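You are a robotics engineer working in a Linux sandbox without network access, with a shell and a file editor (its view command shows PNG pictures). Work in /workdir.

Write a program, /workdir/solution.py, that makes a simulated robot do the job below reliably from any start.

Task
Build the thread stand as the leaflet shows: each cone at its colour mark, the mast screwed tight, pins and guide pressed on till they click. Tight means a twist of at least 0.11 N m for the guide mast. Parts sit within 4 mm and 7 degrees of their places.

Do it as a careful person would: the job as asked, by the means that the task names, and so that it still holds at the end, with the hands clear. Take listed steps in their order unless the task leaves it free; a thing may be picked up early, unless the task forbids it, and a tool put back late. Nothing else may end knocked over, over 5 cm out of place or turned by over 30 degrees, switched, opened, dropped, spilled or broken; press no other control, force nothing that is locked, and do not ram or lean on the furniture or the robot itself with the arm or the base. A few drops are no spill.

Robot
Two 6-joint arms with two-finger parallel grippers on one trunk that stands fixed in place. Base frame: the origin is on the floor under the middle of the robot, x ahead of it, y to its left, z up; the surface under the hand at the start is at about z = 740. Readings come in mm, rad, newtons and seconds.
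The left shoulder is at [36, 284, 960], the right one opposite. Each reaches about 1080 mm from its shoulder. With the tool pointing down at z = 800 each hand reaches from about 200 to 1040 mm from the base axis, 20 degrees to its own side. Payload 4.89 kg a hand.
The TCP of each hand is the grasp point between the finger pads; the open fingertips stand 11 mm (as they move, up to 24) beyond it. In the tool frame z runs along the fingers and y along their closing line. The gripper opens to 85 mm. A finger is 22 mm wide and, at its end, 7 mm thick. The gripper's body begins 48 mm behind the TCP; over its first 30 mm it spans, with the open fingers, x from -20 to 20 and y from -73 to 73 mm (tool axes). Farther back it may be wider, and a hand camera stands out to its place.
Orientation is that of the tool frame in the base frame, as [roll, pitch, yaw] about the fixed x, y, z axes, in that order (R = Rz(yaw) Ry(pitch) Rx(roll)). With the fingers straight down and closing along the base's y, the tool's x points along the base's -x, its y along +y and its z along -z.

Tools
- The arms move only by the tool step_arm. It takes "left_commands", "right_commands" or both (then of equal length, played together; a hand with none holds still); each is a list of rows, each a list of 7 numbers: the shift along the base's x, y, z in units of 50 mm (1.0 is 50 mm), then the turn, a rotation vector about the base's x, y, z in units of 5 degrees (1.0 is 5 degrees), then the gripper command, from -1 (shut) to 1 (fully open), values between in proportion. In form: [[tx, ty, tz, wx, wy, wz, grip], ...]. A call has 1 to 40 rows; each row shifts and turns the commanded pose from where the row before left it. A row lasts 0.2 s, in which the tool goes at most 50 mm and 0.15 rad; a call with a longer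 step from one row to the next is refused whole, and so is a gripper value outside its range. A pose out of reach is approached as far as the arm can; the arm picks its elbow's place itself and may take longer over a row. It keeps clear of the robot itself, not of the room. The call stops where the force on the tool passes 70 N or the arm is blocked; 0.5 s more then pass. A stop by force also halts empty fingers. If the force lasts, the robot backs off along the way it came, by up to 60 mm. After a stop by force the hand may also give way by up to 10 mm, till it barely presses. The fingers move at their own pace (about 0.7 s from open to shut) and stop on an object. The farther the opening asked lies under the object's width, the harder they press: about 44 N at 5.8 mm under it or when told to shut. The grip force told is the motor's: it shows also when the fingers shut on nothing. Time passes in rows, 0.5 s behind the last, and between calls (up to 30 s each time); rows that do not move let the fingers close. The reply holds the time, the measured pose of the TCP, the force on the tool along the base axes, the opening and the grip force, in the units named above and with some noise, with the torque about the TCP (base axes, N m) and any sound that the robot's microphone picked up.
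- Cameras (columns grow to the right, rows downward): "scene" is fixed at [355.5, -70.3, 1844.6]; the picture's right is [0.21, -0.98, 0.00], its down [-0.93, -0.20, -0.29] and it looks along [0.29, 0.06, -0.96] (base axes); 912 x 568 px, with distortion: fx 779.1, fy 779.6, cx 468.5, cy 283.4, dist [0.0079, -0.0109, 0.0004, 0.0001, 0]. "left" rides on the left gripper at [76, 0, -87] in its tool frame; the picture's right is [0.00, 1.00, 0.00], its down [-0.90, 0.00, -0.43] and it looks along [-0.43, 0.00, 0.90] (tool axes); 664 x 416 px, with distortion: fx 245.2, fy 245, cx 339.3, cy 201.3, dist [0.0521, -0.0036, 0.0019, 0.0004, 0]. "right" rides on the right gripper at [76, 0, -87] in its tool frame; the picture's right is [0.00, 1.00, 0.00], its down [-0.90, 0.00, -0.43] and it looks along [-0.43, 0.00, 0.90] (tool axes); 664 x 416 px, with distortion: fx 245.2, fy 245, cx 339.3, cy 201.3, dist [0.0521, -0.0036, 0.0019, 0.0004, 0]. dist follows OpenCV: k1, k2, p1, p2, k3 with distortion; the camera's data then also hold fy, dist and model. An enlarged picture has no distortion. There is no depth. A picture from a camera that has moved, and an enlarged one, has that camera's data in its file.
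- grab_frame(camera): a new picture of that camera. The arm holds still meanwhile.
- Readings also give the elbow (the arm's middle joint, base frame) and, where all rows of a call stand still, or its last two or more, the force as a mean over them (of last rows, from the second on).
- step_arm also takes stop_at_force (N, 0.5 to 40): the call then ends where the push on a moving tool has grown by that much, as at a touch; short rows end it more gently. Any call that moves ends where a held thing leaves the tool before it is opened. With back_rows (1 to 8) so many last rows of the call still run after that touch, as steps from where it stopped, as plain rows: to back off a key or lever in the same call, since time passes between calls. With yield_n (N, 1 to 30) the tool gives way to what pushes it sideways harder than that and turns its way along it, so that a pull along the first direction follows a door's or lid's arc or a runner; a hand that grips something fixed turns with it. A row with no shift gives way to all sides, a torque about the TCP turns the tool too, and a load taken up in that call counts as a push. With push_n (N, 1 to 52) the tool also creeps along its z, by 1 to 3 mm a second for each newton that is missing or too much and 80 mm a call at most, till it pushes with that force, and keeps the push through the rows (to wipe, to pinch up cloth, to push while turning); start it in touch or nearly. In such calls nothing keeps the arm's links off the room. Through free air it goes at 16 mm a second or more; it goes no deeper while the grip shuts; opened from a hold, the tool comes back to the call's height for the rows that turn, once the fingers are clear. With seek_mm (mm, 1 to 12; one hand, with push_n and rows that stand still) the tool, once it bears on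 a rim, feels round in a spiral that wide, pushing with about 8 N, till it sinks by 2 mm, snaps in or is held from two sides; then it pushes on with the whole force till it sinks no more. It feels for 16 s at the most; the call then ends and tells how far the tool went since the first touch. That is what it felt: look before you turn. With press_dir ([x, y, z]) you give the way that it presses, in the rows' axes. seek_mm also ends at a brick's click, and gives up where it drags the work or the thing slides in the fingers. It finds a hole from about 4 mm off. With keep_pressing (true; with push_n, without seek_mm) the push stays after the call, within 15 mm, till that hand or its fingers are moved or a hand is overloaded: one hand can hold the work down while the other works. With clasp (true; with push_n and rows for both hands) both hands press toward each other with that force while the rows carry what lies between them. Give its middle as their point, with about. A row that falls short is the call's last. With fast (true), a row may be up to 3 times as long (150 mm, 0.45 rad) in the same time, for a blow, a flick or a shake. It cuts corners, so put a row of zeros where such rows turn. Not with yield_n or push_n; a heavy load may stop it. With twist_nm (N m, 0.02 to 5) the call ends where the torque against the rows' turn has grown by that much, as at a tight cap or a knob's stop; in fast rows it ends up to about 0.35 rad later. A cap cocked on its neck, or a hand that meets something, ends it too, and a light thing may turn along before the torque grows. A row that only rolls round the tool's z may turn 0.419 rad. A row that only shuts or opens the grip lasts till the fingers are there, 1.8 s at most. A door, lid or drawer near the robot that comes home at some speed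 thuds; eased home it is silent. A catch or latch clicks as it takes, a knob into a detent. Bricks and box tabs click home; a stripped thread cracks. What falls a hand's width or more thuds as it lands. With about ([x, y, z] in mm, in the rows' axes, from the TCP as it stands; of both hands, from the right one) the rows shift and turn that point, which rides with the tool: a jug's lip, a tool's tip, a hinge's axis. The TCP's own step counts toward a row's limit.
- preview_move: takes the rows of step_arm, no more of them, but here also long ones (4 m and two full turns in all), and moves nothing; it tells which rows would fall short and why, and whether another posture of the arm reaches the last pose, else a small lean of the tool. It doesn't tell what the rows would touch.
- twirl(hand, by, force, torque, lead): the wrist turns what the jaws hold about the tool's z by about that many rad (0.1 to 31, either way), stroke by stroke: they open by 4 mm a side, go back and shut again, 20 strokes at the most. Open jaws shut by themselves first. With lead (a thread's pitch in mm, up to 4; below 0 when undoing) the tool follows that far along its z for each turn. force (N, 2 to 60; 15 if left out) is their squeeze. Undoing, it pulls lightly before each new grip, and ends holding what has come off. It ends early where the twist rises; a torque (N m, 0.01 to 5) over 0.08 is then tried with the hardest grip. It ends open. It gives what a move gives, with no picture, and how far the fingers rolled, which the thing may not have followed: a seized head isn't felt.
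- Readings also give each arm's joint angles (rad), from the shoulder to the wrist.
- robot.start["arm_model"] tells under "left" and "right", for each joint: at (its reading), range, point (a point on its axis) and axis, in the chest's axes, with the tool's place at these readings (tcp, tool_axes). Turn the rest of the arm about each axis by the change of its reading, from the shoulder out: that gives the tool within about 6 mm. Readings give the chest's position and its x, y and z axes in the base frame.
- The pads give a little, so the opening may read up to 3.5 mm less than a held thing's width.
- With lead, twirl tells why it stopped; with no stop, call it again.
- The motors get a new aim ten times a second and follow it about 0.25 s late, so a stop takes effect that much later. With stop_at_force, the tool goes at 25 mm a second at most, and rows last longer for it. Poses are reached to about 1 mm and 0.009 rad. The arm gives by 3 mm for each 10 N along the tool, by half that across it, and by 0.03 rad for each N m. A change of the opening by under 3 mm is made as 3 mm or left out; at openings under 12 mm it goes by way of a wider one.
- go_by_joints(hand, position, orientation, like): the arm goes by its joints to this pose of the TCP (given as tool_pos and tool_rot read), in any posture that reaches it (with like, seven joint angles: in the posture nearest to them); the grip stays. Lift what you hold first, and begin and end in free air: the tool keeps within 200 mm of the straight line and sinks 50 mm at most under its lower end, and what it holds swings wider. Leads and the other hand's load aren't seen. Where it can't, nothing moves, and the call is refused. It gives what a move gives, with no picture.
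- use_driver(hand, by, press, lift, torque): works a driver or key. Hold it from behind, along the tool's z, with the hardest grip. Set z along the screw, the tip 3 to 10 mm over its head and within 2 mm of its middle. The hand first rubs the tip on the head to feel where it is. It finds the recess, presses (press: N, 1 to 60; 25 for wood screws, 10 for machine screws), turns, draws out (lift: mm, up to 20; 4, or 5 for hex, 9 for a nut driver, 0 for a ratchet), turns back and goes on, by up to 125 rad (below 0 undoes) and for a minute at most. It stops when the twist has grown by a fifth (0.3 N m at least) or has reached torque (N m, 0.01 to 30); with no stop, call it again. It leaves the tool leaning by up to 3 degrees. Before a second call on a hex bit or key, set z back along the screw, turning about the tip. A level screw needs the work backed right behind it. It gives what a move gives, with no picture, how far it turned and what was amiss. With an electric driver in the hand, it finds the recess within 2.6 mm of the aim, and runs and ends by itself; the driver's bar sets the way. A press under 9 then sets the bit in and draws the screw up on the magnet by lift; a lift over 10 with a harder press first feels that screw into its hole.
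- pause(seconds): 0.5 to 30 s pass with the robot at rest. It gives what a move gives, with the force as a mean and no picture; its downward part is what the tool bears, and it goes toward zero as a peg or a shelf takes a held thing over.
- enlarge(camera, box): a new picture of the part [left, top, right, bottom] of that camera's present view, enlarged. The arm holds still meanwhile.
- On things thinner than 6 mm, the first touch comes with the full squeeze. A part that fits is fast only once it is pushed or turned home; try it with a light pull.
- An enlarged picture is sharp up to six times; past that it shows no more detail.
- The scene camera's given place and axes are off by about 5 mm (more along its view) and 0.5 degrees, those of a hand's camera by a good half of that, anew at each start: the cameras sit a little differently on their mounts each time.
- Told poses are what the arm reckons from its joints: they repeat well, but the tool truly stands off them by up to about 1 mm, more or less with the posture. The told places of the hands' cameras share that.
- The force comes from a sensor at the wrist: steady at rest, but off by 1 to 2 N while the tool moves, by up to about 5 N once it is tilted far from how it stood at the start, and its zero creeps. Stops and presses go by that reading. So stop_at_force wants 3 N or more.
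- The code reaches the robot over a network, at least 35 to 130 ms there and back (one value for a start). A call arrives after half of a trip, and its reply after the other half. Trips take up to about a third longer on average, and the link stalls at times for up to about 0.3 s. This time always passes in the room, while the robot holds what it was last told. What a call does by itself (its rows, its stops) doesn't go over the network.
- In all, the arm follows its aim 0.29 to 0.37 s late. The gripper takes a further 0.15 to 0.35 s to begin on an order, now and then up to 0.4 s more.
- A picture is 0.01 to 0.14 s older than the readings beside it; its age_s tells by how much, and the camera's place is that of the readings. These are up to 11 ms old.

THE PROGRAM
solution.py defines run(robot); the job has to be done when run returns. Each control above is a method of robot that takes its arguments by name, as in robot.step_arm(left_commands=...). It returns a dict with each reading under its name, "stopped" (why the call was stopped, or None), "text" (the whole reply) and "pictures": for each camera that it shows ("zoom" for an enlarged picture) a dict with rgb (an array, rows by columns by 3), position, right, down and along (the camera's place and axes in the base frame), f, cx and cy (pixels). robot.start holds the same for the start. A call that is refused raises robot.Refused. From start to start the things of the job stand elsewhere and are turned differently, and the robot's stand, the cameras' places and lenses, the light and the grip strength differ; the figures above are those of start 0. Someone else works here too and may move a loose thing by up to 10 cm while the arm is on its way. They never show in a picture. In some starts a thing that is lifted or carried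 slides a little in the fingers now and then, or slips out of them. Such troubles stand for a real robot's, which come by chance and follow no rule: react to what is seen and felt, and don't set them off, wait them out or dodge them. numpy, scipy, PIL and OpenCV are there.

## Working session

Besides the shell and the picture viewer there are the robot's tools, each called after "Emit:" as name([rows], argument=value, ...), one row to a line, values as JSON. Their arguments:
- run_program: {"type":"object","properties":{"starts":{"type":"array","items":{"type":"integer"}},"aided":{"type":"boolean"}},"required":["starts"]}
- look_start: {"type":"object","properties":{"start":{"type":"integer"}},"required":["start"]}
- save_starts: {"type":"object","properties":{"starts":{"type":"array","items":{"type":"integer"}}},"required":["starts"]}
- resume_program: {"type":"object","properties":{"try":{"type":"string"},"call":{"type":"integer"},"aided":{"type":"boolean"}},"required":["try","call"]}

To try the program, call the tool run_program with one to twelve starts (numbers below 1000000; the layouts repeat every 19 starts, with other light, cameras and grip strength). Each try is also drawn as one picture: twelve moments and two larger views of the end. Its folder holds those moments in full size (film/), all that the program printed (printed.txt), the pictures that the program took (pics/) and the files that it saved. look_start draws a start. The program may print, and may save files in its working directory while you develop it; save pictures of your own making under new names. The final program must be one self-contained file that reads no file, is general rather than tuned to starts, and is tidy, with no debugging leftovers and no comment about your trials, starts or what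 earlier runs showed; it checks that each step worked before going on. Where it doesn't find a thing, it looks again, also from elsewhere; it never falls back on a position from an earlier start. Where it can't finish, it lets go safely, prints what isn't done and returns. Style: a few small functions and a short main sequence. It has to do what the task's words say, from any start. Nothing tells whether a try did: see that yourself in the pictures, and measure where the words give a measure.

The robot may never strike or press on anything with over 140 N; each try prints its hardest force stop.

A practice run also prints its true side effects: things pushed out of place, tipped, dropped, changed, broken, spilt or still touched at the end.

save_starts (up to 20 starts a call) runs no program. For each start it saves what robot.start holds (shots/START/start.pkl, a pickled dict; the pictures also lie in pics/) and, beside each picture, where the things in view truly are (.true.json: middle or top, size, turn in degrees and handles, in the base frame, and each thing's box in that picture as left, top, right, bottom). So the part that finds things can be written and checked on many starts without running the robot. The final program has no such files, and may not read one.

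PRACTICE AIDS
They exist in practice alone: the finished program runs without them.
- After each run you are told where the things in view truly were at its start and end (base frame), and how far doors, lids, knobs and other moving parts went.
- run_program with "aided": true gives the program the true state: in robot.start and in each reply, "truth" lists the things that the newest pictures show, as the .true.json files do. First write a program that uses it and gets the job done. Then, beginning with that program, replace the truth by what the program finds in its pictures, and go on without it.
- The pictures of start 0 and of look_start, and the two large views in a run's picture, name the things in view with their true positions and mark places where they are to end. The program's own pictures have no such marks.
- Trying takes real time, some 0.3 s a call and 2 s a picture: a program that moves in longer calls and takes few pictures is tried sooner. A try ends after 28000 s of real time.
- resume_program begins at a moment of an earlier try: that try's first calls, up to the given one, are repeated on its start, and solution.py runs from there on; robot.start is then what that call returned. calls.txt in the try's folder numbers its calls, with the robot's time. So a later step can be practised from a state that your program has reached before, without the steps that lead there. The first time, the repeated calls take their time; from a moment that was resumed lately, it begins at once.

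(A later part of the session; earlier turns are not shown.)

View /workdir/runs/002_start0/pics/001_zoom.png

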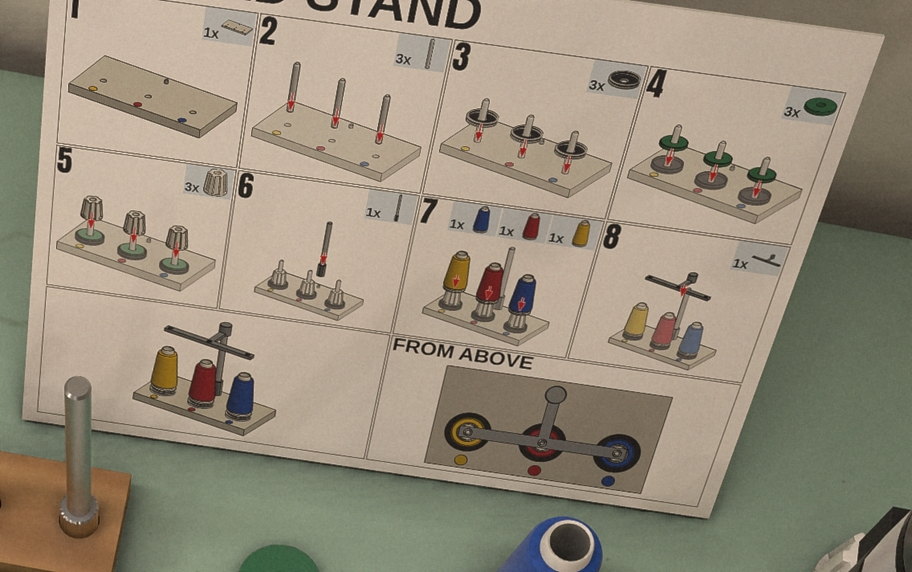

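View /workdir/runs/002_start0/pics/004_zoom.png

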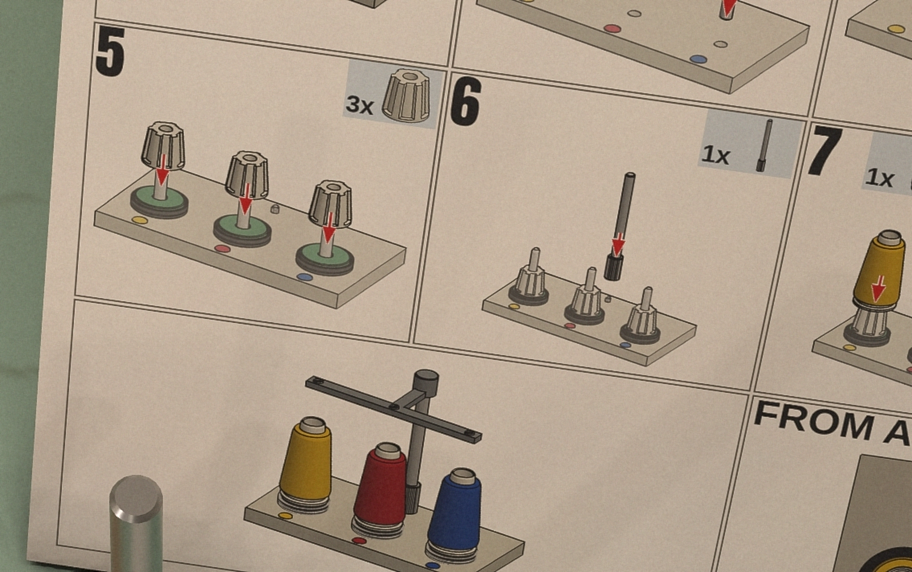

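View /workdir/runs/002_start0/pics/005_zoom.png

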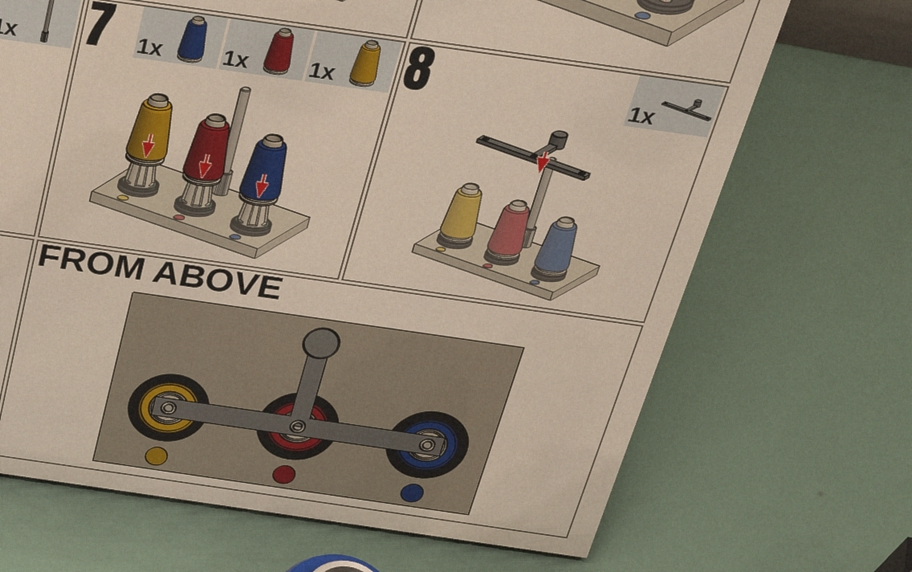

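View /workdir/runs/002_start0/pics/003_zoom.png

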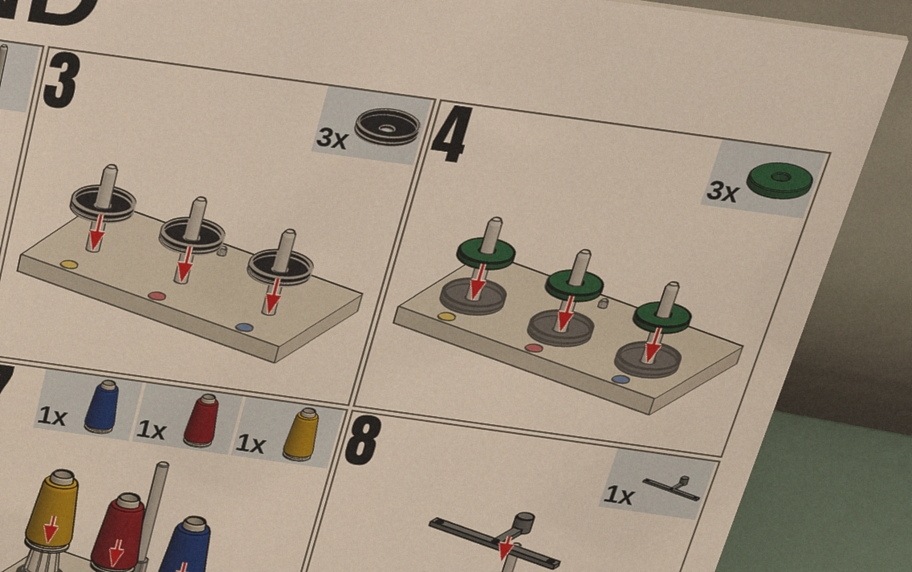

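View /workdir/runs/002_start0/pics/006_zoom.png

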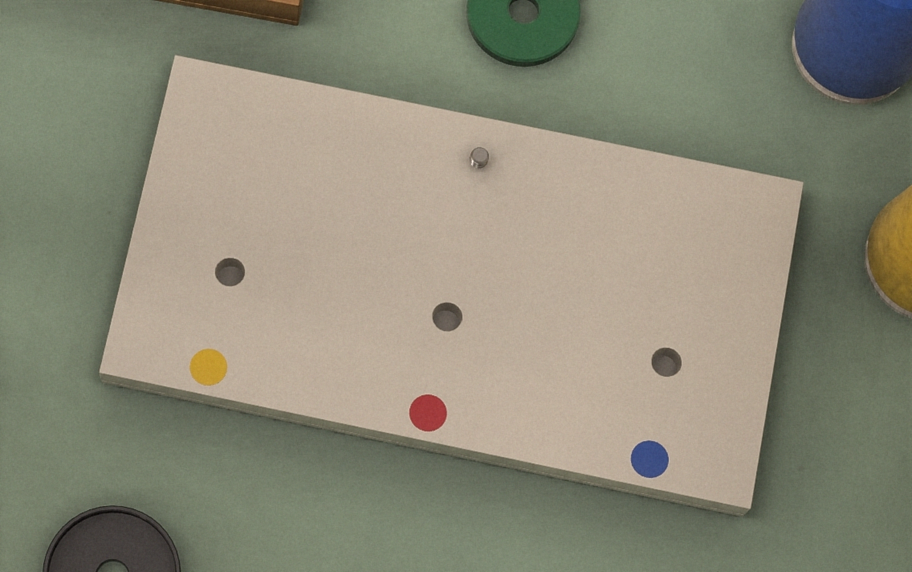

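View /workdir/runs/002_start0/pics/007_zoom.png

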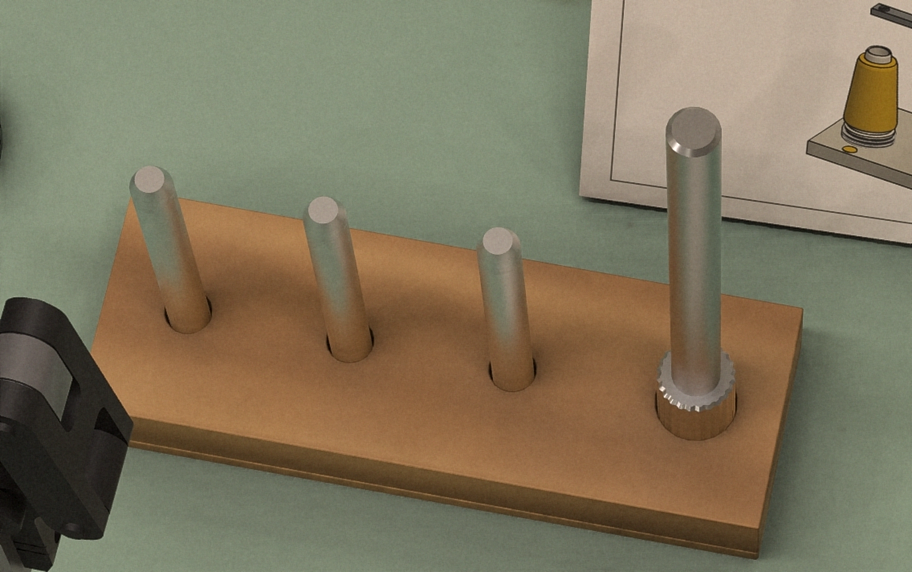

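View /workdir/runs/002_start0/pics/008_zoom.png

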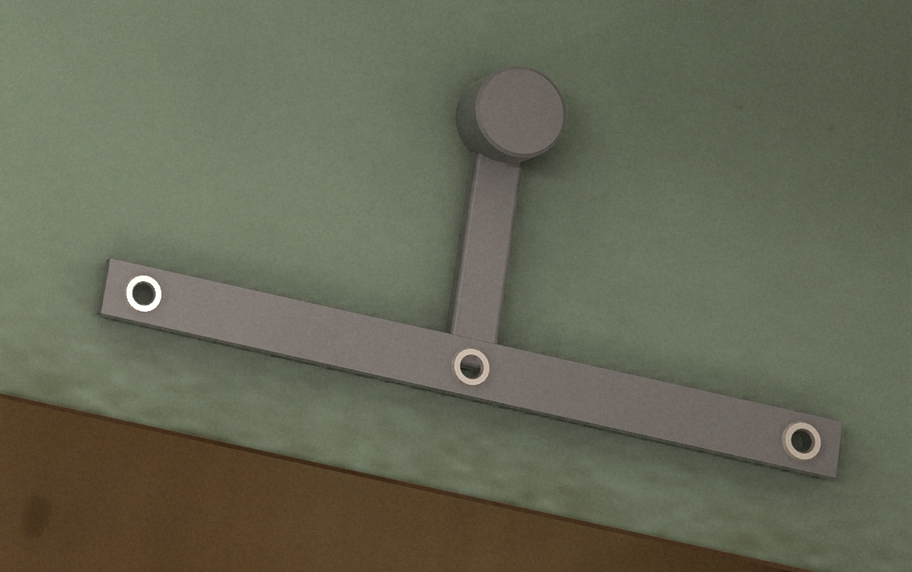

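View /workdir/runs/002_start0/pics/009_zoom.png

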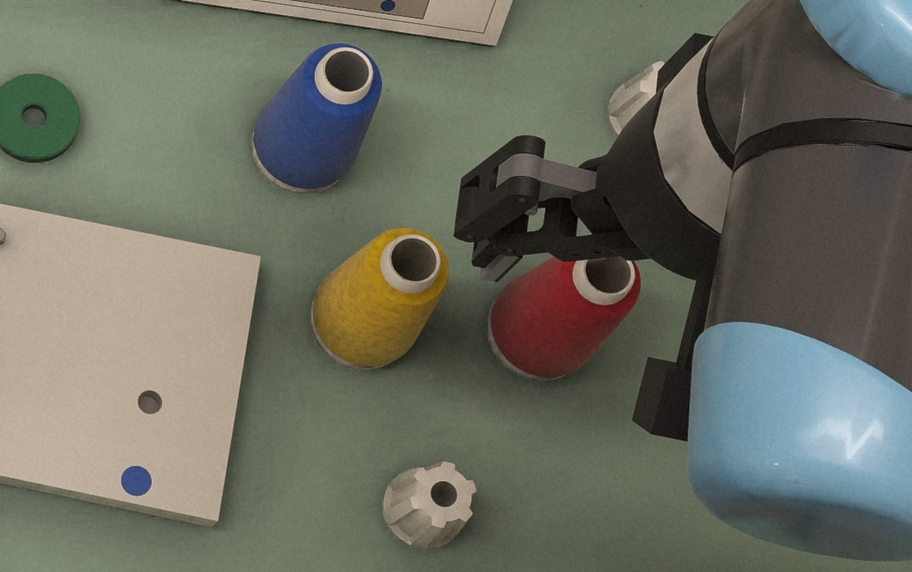

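```bash
cd /workdir; mkdir -p view; python3 -c "
from PIL import Image, ImageDraw
import pickle
for g in range(5):
    M=Image.new('RGB',(1824,1136))
    for k in range(4):
        s=g*4+k
        if s>18: break
        d=pickle.load(open(f'shots/{s}/start.pkl','rb'))
        im=Image.fromarray(d['pictures']['scene']['rgb'])
        ImageDraw.Draw(im).text((5,5),str(s),fill=(255,0,0),font_size=30)
        M.paste(im,((k%2)*912,(k//2)*568))
    M.save(f'view/lay{g}.png')
import json
for s in range(19):
    d=pickle.load(open(f'shots/{s}/start.pkl','rb'))
    T={}
    for c in ('scene','left','right'):
        for t in json.load(open(f'shots/{s}/pics/000_{c}.true.json'))['things']:
            T[(t['name'],tuple(t['centre']))]=t
    print(s,d['left_tool_pos'],d['right_tool_pos'],d['pictures']['scene']['position'],d['chest position'])
    print('   ',[(k[0][:9],*[int(x) for x in k[1]]) for k in sorted(T)])
    print('   ',set((t['name'],tuple(t['size']),t['tilt']) for t in T.values()))
"

```

```text
0 [633.1, 182.7, 1060.0] [681.6, -330.4, 1009.6] [ 355.5  -70.3 1844.6] [0.2, -0.1, 960.1]
    [('blue thre', 822, -240, 795), ('cone hold', 634, -332, 760), ('cone hold', 776, -545, 760), ('cone hold', 881, -425, 760), ('felt pad', 560, 271, 744), ('felt pad', 729, 307, 744), ('felt pad', 806, -91, 744), ('guide mas', 813, 32, 841), ('red threa', 744, -380, 795), ('spool dis', 519, 32, 745), ('spool dis', 577, 143, 745), ('spool dis', 856, 284, 745), ('spool pin', 810, 182, 798), ('spool pin', 811, 134, 798), ('spool pin', 812, 86, 798), ('yellow th', 730, -286, 795)]
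    {('cone holder', (43.0, 43.0, 40.0), 0), ('spool dish', (58.0, 58.0, 10.0), 0), ('yellow thread cone', (58.0, 58.0, 110.0), 0), ('blue thread cone', (58.0, 58.0, 110.0), 0), ('guide mast', (22.0, 21.0, 190.0), 0), ('spool pin', (12.0, 12.0, 105.0), 0), ('red thread cone', (58.0, 58.0, 110.0), 0), ('felt pad', (51.0, 51.0, 8.0), 0)}
1 [644.9, 397.5, 1062.0] [577.8, -146.6, 1076.9] [ 474.2 -194.6 1910.5] [-0.1, 0.0, 960.0]
    [('blue thre', 645, -228, 795), ('cone hold', 617, -61, 760), ('cone hold', 774, -383, 760), ('cone hold', 916, -69, 760), ('felt pad', 575, 86, 744), ('felt pad', 612, 269, 744), ('felt pad', 616, 378, 744), ('guide mas', 881, 181, 841), ('red threa', 993, -486, 795), ('spool dis', 705, 187, 745), ('spool dis', 753, 442, 745), ('spool dis', 934, 27, 745), ('spool pin', 804, 310, 798), ('spool pin', 829, 268, 798), ('spool pin', 853, 227, 798), ('yellow th', 901, -340, 795)]
    {('cone holder', (43.0, 43.0, 40.0), 0), ('spool dish', (58.0, 58.0, 10.0), 0), ('yellow thread cone', (58.0, 58.0, 110.0), 0), ('blue thread cone', (58.0, 58.0, 110.0), 0), ('guide mast', (22.0, 21.0, 190.0), 0), ('spool pin', (12.0, 12.0, 105.0), 0), ('red thread cone', (58.0, 58.0, 110.0), 0), ('felt pad', (51.0, 51.0, 8.0), 0)}
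2 [602.8, 109.3, 1044.6] [637.9, -471.0, 1091.0] [ 293.  -366.7 1859.9] [0.1, 0.1, 960.2]
    [('blue thre', 663, -380, 795), ('cone hold', 499, -93, 760), ('cone hold', 769, -399, 760), ('cone hold', 794, -617, 760), ('felt pad', 523, -2, 744), ('felt pad', 584, 354, 744), ('felt pad', 673, 128, 744), ('guide mas', 778, 103, 841), ('red threa', 663, -615, 795), ('spool dis', 512, 252, 745), ('spool dis', 542, -207, 745), ('spool dis', 577, 145, 745), ('spool pin', 791, 155, 798), ('spool pin', 803, 202, 798), ('spool pin', 815, 248, 798), ('yellow th', 913, -478, 795)]
    {('cone holder', (43.0, 43.0, 40.0), 0), ('spool dish', (58.0, 58.0, 10.0), 0), ('yellow thread cone', (58.0, 58.0, 110.0), 0), ('blue thread cone', (58.0, 58.0, 110.0), 0), ('guide mast', (22.0, 21.0, 190.0), 0), ('spool pin', (12.0, 12.0, 105.0), 0), ('red thread cone', (58.0, 58.0, 110.0), 0), ('felt pad', (51.0, 51.0, 8.0), 0)}
3 [639.7, 415.5, 1022.3] [537.8, -157.7, 1074.1] [ 392.8 -209.3 1850.7] [-0.2, 0.0, 959.8]
    [('blue thre', 733, -169, 795), ('cone hold', 652, -434, 760), ('cone hold', 786, -394, 760), ('cone hold', 829, -65, 760), ('felt pad', 503, 28, 744), ('felt pad', 585, 436, 744), ('felt pad', 648, 302, 744), ('guide mas', 734, 256, 841), ('red threa', 832, -245, 795), ('spool dis', 506, 262, 745), ('spool dis', 749, 543, 745), ('spool dis', 804, 70, 745), ('spool pin', 735, 310, 798), ('spool pin', 736, 358, 798), ('spool pin', 736, 406, 798), ('yellow th', 829, -159, 795)]
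    {('cone holder', (43.0, 43.0, 40.0), 0), ('spool dish', (58.0, 58.0, 10.0), 0), ('yellow thread cone', (58.0, 58.0, 110.0), 0), ('blue thread cone', (58.0, 58.0, 110.0), 0), ('guide mast', (22.0, 21.0, 190.0), 0), ('spool pin', (12.0, 12.0, 105.0), 0), ('red thread cone', (58.0, 58.0, 110.0), 0), ('felt pad', (51.0, 51.0, 8.0), 0)}
4 [673.8, 387.8, 1050.4] [537.3, -159.7, 1044.7] [ 202.6  486.3 1655.8] [0.1, -0.1, 960.1]
    [('blue thre', 842, -376, 795), ('cone hold', 531, -195, 760), ('cone hold', 604, -108, 760), ('cone hold', 947, -519, 760), ('felt pad', 588, 164, 744), ('felt pad', 607, 409, 744), ('felt pad', 879, 51, 744), ('guide mas', 796, 99, 841), ('red threa', 787, -496, 795), ('spool dis', 557, 55, 745), ('spool dis', 652, 251, 745), ('spool dis', 719, 384, 745), ('spool pin', 796, 153, 798), ('spool pin', 796, 201, 798), ('spool pin', 796, 249, 798), ('yellow th', 750, -405, 795)]
    {('cone holder', (43.0, 43.0, 40.0), 0), ('spool dish', (58.0, 58.0, 10.0), 0), ('yellow thread cone', (58.0, 58.0, 110.0), 0), ('blue thread cone', (58.0, 58.0, 110.0), 0), ('guide mast', (22.0, 21.0, 190.0), 0), ('spool pin', (12.0, 12.0, 105.0), 0), ('red thread cone', (58.0, 58.0, 110.0), 0), ('felt pad', (51.0, 51.0, 8.0), 0)}
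5 [524.7, 336.2, 1060.1] [601.3, -251.0, 997.8] [ 389.7 -325.  1899.7] [-0.1, 0.1, 959.9]
    [('blue thre', 871, -246, 795), ('cone hold', 698, -381, 760), ('cone hold', 758, -219, 760), ('cone hold', 882, -375, 760), ('felt pad', 431, 37, 744), ('felt pad', 458, 154, 744), ('felt pad', 549, 543, 744), ('guide mas', 725, 203, 841), ('red threa', 750, -501, 795), ('spool dis', 454, 321, 745), ('spool dis', 476, -100, 745), ('spool dis', 658, 498, 745), ('spool pin', 734, 256, 798), ('spool pin', 743, 303, 798), ('spool pin', 751, 351, 798), ('yellow th', 696, -300, 795)]
    {('cone holder', (43.0, 43.0, 40.0), 0), ('spool dish', (58.0, 58.0, 10.0), 0), ('yellow thread cone', (58.0, 58.0, 110.0), 0), ('blue thread cone', (58.0, 58.0, 110.0), 0), ('guide mast', (22.0, 21.0, 190.0), 0), ('spool pin', (12.0, 12.0, 105.0), 0), ('red thread cone', (58.0, 58.0, 110.0), 0), ('felt pad', (51.0, 51.0, 8.0), 0)}
6 [601.0, 356.5, 1041.2] [652.7, -244.4, 1089.5] [ 350.4   18.8 1878.9] [-0.1, 0.0, 960.0]
    [('blue thre', 713, -222, 795), ('cone hold', 627, -223, 760), ('cone hold', 807, -250, 760), ('cone hold', 819, -107, 760), ('felt pad', 458, 362, 744), ('felt pad', 585, 418, 744), ('felt pad', 798, 502, 744), ('guide mas', 739, 225, 841), ('red threa', 805, -424, 795), ('spool dis', 526, 19, 745), ('spool dis', 526, 509, 745), ('spool dis', 622, 242, 745), ('spool pin', 750, 277, 798), ('spool pin', 760, 324, 798), ('spool pin', 770, 371, 798), ('yellow th', 940, -302, 795)]
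    {('cone holder', (43.0, 43.0, 40.0), 0), ('spool dish', (58.0, 58.0, 10.0), 0), ('yellow thread cone', (58.0, 58.0, 110.0), 0), ('blue thread cone', (58.0, 58.0, 110.0), 0), ('guide mast', (22.0, 21.0, 190.0), 0), ('spool pin', (12.0, 12.0, 105.0), 0), ('red thread cone', (58.0, 58.0, 110.0), 0), ('felt pad', (51.0, 51.0, 8.0), 0)}
7 [517.9, 213.7, 1007.3] [657.5, -349.2, 1085.7] [-151.3 1053.2 2090.4] [-0.1, 0.0, 960.2]
    [('blue thre', 734, -369, 795), ('cone hold', 495, -208, 760), ('cone hold', 644, -402, 760), ('cone hold', 663, -274, 760), ('felt pad', 481, 84, 744), ('felt pad', 487, -29, 744), ('felt pad', 758, 377, 744), ('guide mas', 820, 146, 841), ('red threa', 903, -462, 795), ('spool dis', 505, 366, 745), ('spool dis', 620, 133, 745), ('spool dis', 640, 225, 745), ('spool pin', 797, 294, 798), ('spool pin', 804, 247, 798), ('spool pin', 811, 199, 798), ('yellow th', 826, -348, 795)]
    {('cone holder', (43.0, 43.0, 40.0), 0), ('spool dish', (58.0, 58.0, 10.0), 0), ('yellow thread cone', (58.0, 58.0, 110.0), 0), ('blue thread cone', (58.0, 58.0, 110.0), 0), ('guide mast', (22.0, 21.0, 190.0), 0), ('spool pin', (12.0, 12.0, 105.0), 0), ('red thread cone', (58.0, 58.0, 110.0), 0), ('felt pad', (51.0, 51.0, 8.0), 0)}
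8 [601.2, 180.5, 1029.1] [578.1, -295.5, 995.1] [ 130.6  855.2 2316.8] [-0.2, 0.1, 959.9]
    [('blue thre', 856, -292, 795), ('cone hold', 714, -330, 760), ('cone hold', 842, -134, 760), ('cone hold', 882, -209, 760), ('felt pad', 631, 286, 744), ('felt pad', 637, 419, 744), ('felt pad', 668, 107, 744), ('guide mas', 833, 106, 841), ('red threa', 878, -476, 795), ('spool dis', 730, 297, 745), ('spool dis', 854, 397, 745), ('spool dis', 865, -57, 745), ('spool pin', 827, 256, 798), ('spool pin', 829, 208, 798), ('spool pin', 831, 160, 798), ('yellow th', 788, -424, 795)]
    {('cone holder', (43.0, 43.0, 40.0), 0), ('spool dish', (58.0, 58.0, 10.0), 0), ('yellow thread cone', (58.0, 58.0, 110.0), 0), ('blue thread cone', (58.0, 58.0, 110.0), 0), ('guide mast', (22.0, 21.0, 190.0), 0), ('spool pin', (12.0, 12.0, 105.0), 0), ('red thread cone', (58.0, 58.0, 110.0), 0), ('felt pad', (51.0, 51.0, 8.0), 0)}
9 [571.9, 244.9, 1018.9] [558.6, -217.6, 1039.8] [  38.5 -651.7 1448.8] [0.2, -0.0, 960.0]
    [('blue thre', 855, -272, 795), ('cone hold', 570, -169, 760), ('cone hold', 742, -344, 760), ('cone hold', 820, -473, 760), ('felt pad', 574, -49, 744), ('felt pad', 623, 62, 744), ('felt pad', 642, 365, 744), ('guide mas', 820, 84, 841), ('red threa', 941, -519, 795), ('spool dis', 601, 160, 745), ('spool dis', 758, 309, 745), ('spool dis', 868, -31, 745), ('spool pin', 821, 138, 798), ('spool pin', 822, 186, 798), ('spool pin', 823, 234, 798), ('yellow th', 858, -391, 795)]
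    {('cone holder', (43.0, 43.0, 40.0), 0), ('spool dish', (58.0, 58.0, 10.0), 0), ('yellow thread cone', (58.0, 58.0, 110.0), 0), ('blue thread cone', (58.0, 58.0, 110.0), 0), ('guide mast', (22.0, 21.0, 190.0), 0), ('spool pin', (12.0, 12.0, 105.0), 0), ('red thread cone', (58.0, 58.0, 110.0), 0), ('felt pad', (51.0, 51.0, 8.0), 0)}
10 [664.8, 278.9, 1074.8] [561.2, -212.7, 991.3] [ 288.  -361.7 2191. ] [-0.0, 0.1, 959.9]
    [('blue thre', 735, -212, 795), ('cone hold', 586, -482, 760), ('cone hold', 765, -452, 760), ('cone hold', 830, -262, 760), ('felt pad', 510, 209, 744), ('felt pad', 573, 81, 744), ('felt pad', 751, 469, 744), ('guide mas', 850, 259, 841), ('red threa', 853, -447, 795), ('spool dis', 558, 418, 745), ('spool dis', 563, -21, 745), ('spool dis', 743, 289, 745), ('spool pin', 856, 313, 798), ('spool pin', 861, 360, 798), ('spool pin', 867, 408, 798), ('yellow th', 785, -349, 795)]
    {('cone holder', (43.0, 43.0, 40.0), 0), ('spool dish', (58.0, 58.0, 10.0), 0), ('yellow thread cone', (58.0, 58.0, 110.0), 0), ('blue thread cone', (58.0, 58.0, 110.0), 0), ('guide mast', (22.0, 21.0, 190.0), 0), ('spool pin', (12.0, 12.0, 105.0), 0), ('red thread cone', (58.0, 58.0, 110.0), 0), ('felt pad', (51.0, 51.0, 8.0), 0)}
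11 [704.9, 293.3, 998.3] [571.1, -283.3, 1026.6] [ 391.2 -111.6 1873.9] [0.1, -0.0, 960.0]
    [('blue thre', 856, -208, 795), ('cone hold', 701, -285, 760), ('cone hold', 839, -305, 760), ('cone hold', 856, -86, 760), ('felt pad', 559, 233, 744), ('felt pad', 685, 170, 744), ('felt pad', 925, 252, 744), ('guide mas', 802, 157, 841), ('red threa', 918, -413, 795), ('spool dis', 540, 365, 745), ('spool dis', 552, 40, 745), ('spool dis', 654, 381, 745), ('spool pin', 796, 306, 798), ('spool pin', 798, 259, 798), ('spool pin', 800, 211, 798), ('yellow th', 819, -397, 795)]
    {('cone holder', (43.0, 43.0, 40.0), 0), ('spool dish', (58.0, 58.0, 10.0), 0), ('yellow thread cone', (58.0, 58.0, 110.0), 0), ('blue thread cone', (58.0, 58.0, 110.0), 0), ('guide mast', (22.0, 21.0, 190.0), 0), ('spool pin', (12.0, 12.0, 105.0), 0), ('red thread cone', (58.0, 58.0, 110.0), 0), ('felt pad', (51.0, 51.0, 8.0), 0)}
12 [639.1, 336.7, 1027.1] [578.6, -190.6, 1071.6] [ 164.1 1102.2 2203.8] [-0.1, -0.1, 959.9]
    [('blue thre', 947, -150, 795), ('cone hold', 648, -89, 760), ('cone hold', 929, -383, 760), ('cone hold', 1045, -254, 760), ('felt pad', 643, 127, 744), ('felt pad', 699, 247, 744), ('felt pad', 779, 338, 744), ('guide mas', 961, 294, 841), ('red threa', 841, -383, 795), ('spool dis', 662, 38, 745), ('spool dis', 681, 342, 745), ('spool dis', 825, 523, 745), ('spool pin', 938, 442, 798), ('spool pin', 946, 394, 798), ('spool pin', 953, 347, 798), ('yellow th', 843, -239, 795)]
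    {('cone holder', (43.0, 43.0, 40.0), 0), ('spool dish', (58.0, 58.0, 10.0), 0), ('yellow thread cone', (58.0, 58.0, 110.0), 0), ('blue thread cone', (58.0, 58.0, 110.0), 0), ('guide mast', (22.0, 21.0, 190.0), 0), ('spool pin', (12.0, 12.0, 105.0), 0), ('red thread cone', (58.0, 58.0, 110.0), 0), ('felt pad', (51.0, 51.0, 8.0), 0)}
13 [676.8, 285.9, 1042.7] [602.2, -313.6, 1020.0] [ 151.8  408.2 1588. ] [-0.0, -0.1, 960.1]
    [('blue thre', 672, -358, 795), ('cone hold', 571, -138, 760), ('cone hold', 807, -472, 760), ('cone hold', 833, -408, 760), ('felt pad', 524, 5, 744), ('felt pad', 615, 220, 744), ('felt pad', 642, 328, 744), ('guide mas', 859, 73, 841), ('red threa', 791, -588, 795), ('spool dis', 618, 117, 745), ('spool dis', 724, 75, 745), ('spool dis', 729, 182, 745), ('spool pin', 834, 221, 798), ('spool pin', 842, 174, 798), ('spool pin', 850, 126, 798), ('yellow th', 694, -561, 795)]
    {('cone holder', (43.0, 43.0, 40.0), 0), ('spool dish', (58.0, 58.0, 10.0), 0), ('yellow thread cone', (58.0, 58.0, 110.0), 0), ('blue thread cone', (58.0, 58.0, 110.0), 0), ('guide mast', (22.0, 21.0, 190.0), 0), ('spool pin', (12.0, 12.0, 105.0), 0), ('red thread cone', (58.0, 58.0, 110.0), 0), ('felt pad', (51.0, 51.0, 8.0), 0)}
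14 [716.8, 292.0, 1012.8] [664.4, -431.9, 1001.1] [-660.9 1214.3 2330.9] [-0.0, -0.0, 960.0]
    [('blue thre', 814, -285, 795), ('cone hold', 587, -105, 760), ('cone hold', 727, -401, 760), ('cone hold', 830, -599, 760), ('felt pad', 557, 22, 744), ('felt pad', 669, 312, 744), ('felt pad', 779, 437, 744), ('guide mas', 801, 134, 841), ('red threa', 920, -491, 795), ('spool dis', 551, 143, 745), ('spool dis', 575, 311, 745), ('spool dis', 649, 142, 745), ('spool pin', 820, 184, 798), ('spool pin', 836, 229, 798), ('spool pin', 852, 275, 798), ('yellow th', 827, -428, 795)]
    {('cone holder', (43.0, 43.0, 40.0), 0), ('spool dish', (58.0, 58.0, 10.0), 0), ('yellow thread cone', (58.0, 58.0, 110.0), 0), ('blue thread cone', (58.0, 58.0, 110.0), 0), ('guide mast', (22.0, 21.0, 190.0), 0), ('spool pin', (12.0, 12.0, 105.0), 0), ('red thread cone', (58.0, 58.0, 110.0), 0), ('felt pad', (51.0, 51.0, 8.0), 0)}
15 [514.9, 221.1, 1062.2] [524.1, -198.4, 1070.3] [ 462.9  774.1 1541.4] [0.1, -0.0, 959.9]
    [('blue thre', 860, -143, 795), ('cone hold', 677, -307, 760), ('cone hold', 702, -377, 760), ('cone hold', 840, 36, 760), ('felt pad', 585, 463, 744), ('felt pad', 605, 357, 744), ('felt pad', 675, 261, 744), ('guide mas', 835, 230, 841), ('red threa', 793, -251, 795), ('spool dis', 591, -116, 745), ('spool dis', 680, 459, 745), ('spool dis', 857, 126, 745), ('spool pin', 774, 367, 798), ('spool pin', 793, 323, 798), ('spool pin', 813, 279, 798), ('yellow th', 916, -321, 795)]
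    {('cone holder', (43.0, 43.0, 40.0), 0), ('spool dish', (58.0, 58.0, 10.0), 0), ('yellow thread cone', (58.0, 58.0, 110.0), 0), ('blue thread cone', (58.0, 58.0, 110.0), 0), ('guide mast', (22.0, 21.0, 190.0), 0), ('spool pin', (12.0, 12.0, 105.0), 0), ('red thread cone', (58.0, 58.0, 110.0), 0), ('felt pad', (51.0, 51.0, 8.0), 0)}
16 [520.9, 206.7, 1058.3] [660.3, -271.8, 1044.3] [-147.5  681.9 2342.1] [-0.1, -0.1, 960.0]
    [('blue thre', 639, -333, 795), ('cone hold', 581, -520, 760), ('cone hold', 736, -311, 760), ('cone hold', 757, -463, 760), ('felt pad', 506, 149, 744), ('felt pad', 542, 66, 744), ('felt pad', 578, 394, 744), ('guide mas', 747, 136, 841), ('red threa', 746, -591, 795), ('spool dis', 513, -48, 745), ('spool dis', 597, 248, 745), ('spool dis', 787, 397, 745), ('spool pin', 766, 186, 798), ('spool pin', 784, 231, 798), ('spool pin', 802, 275, 798), ('yellow th', 878, -370, 795)]
    {('cone holder', (43.0, 43.0, 40.0), 0), ('spool dish', (58.0, 58.0, 10.0), 0), ('yellow thread cone', (58.0, 58.0, 110.0), 0), ('blue thread cone', (58.0, 58.0, 110.0), 0), ('guide mast', (22.0, 21.0, 190.0), 0), ('spool pin', (12.0, 12.0, 105.0), 0), ('red thread cone', (58.0, 58.0, 110.0), 0), ('felt pad', (51.0, 51.0, 8.0), 0)}
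17 [574.1, 307.5, 1075.8] [545.3, -130.4, 1002.9] [  44.6  712.1 1434.7] [-0.0, 0.1, 960.1]
    [('blue thre', 858, -38, 795), ('cone hold', 715, -226, 760), ('cone hold', 875, -194, 760), ('cone hold', 1004, -391, 760), ('felt pad', 577, -40, 744), ('felt pad', 583, 346, 744), ('felt pad', 638, 232, 744), ('guide mas', 863, 255, 841), ('red threa', 781, -302, 795), ('spool dis', 638, 494, 745), ('spool dis', 677, 358, 745), ('spool dis', 743, 456, 745), ('spool pin', 835, 403, 798), ('spool pin', 844, 355, 798), ('spool pin', 853, 308, 798), ('yellow th', 909, -325, 795)]
    {('cone holder', (43.0, 43.0, 40.0), 0), ('spool dish', (58.0, 58.0, 10.0), 0), ('yellow thread cone', (58.0, 58.0, 110.0), 0), ('blue thread cone', (58.0, 58.0, 110.0), 0), ('guide mast', (22.0, 21.0, 190.0), 0), ('spool pin', (12.0, 12.0, 105.0), 0), ('red thread cone', (58.0, 58.0, 110.0), 0), ('felt pad', (51.0, 51.0, 8.0), 0)}
18 [670.7, 295.3, 992.0] [525.8, -194.9, 1027.8] [ 358.8 -134.6 1924.9] [-0.0, -0.0, 960.0]
    [('blue thre', 907, -378, 795), ('cone hold', 563, -176, 760), ('cone hold', 689, -441, 760), ('cone hold', 957, -525, 760), ('felt pad', 575, -47, 744), ('felt pad', 688, 127, 744), ('felt pad', 769, 402, 744), ('guide mas', 785, 152, 841), ('red threa', 712, -552, 795), ('spool dis', 531, 179, 745), ('spool dis', 559, 88, 745), ('spool dis', 618, 271, 745), ('spool pin', 802, 203, 798), ('spool pin', 818, 249, 798), ('spool pin', 833, 294, 798), ('yellow th', 719, -335, 795)]
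    {('cone holder', (43.0, 43.0, 40.0), 0), ('spool dish', (58.0, 58.0, 10.0), 0), ('yellow thread cone', (58.0, 58.0, 110.0), 0), ('blue thread cone', (58.0, 58.0, 110.0), 0), ('guide mast', (22.0, 21.0, 190.0), 0), ('spool pin', (12.0, 12.0, 105.0), 0), ('red thread cone', (58.0, 58.0, 110.0), 0), ('felt pad', (51.0, 51.0, 8.0), 0)}
```

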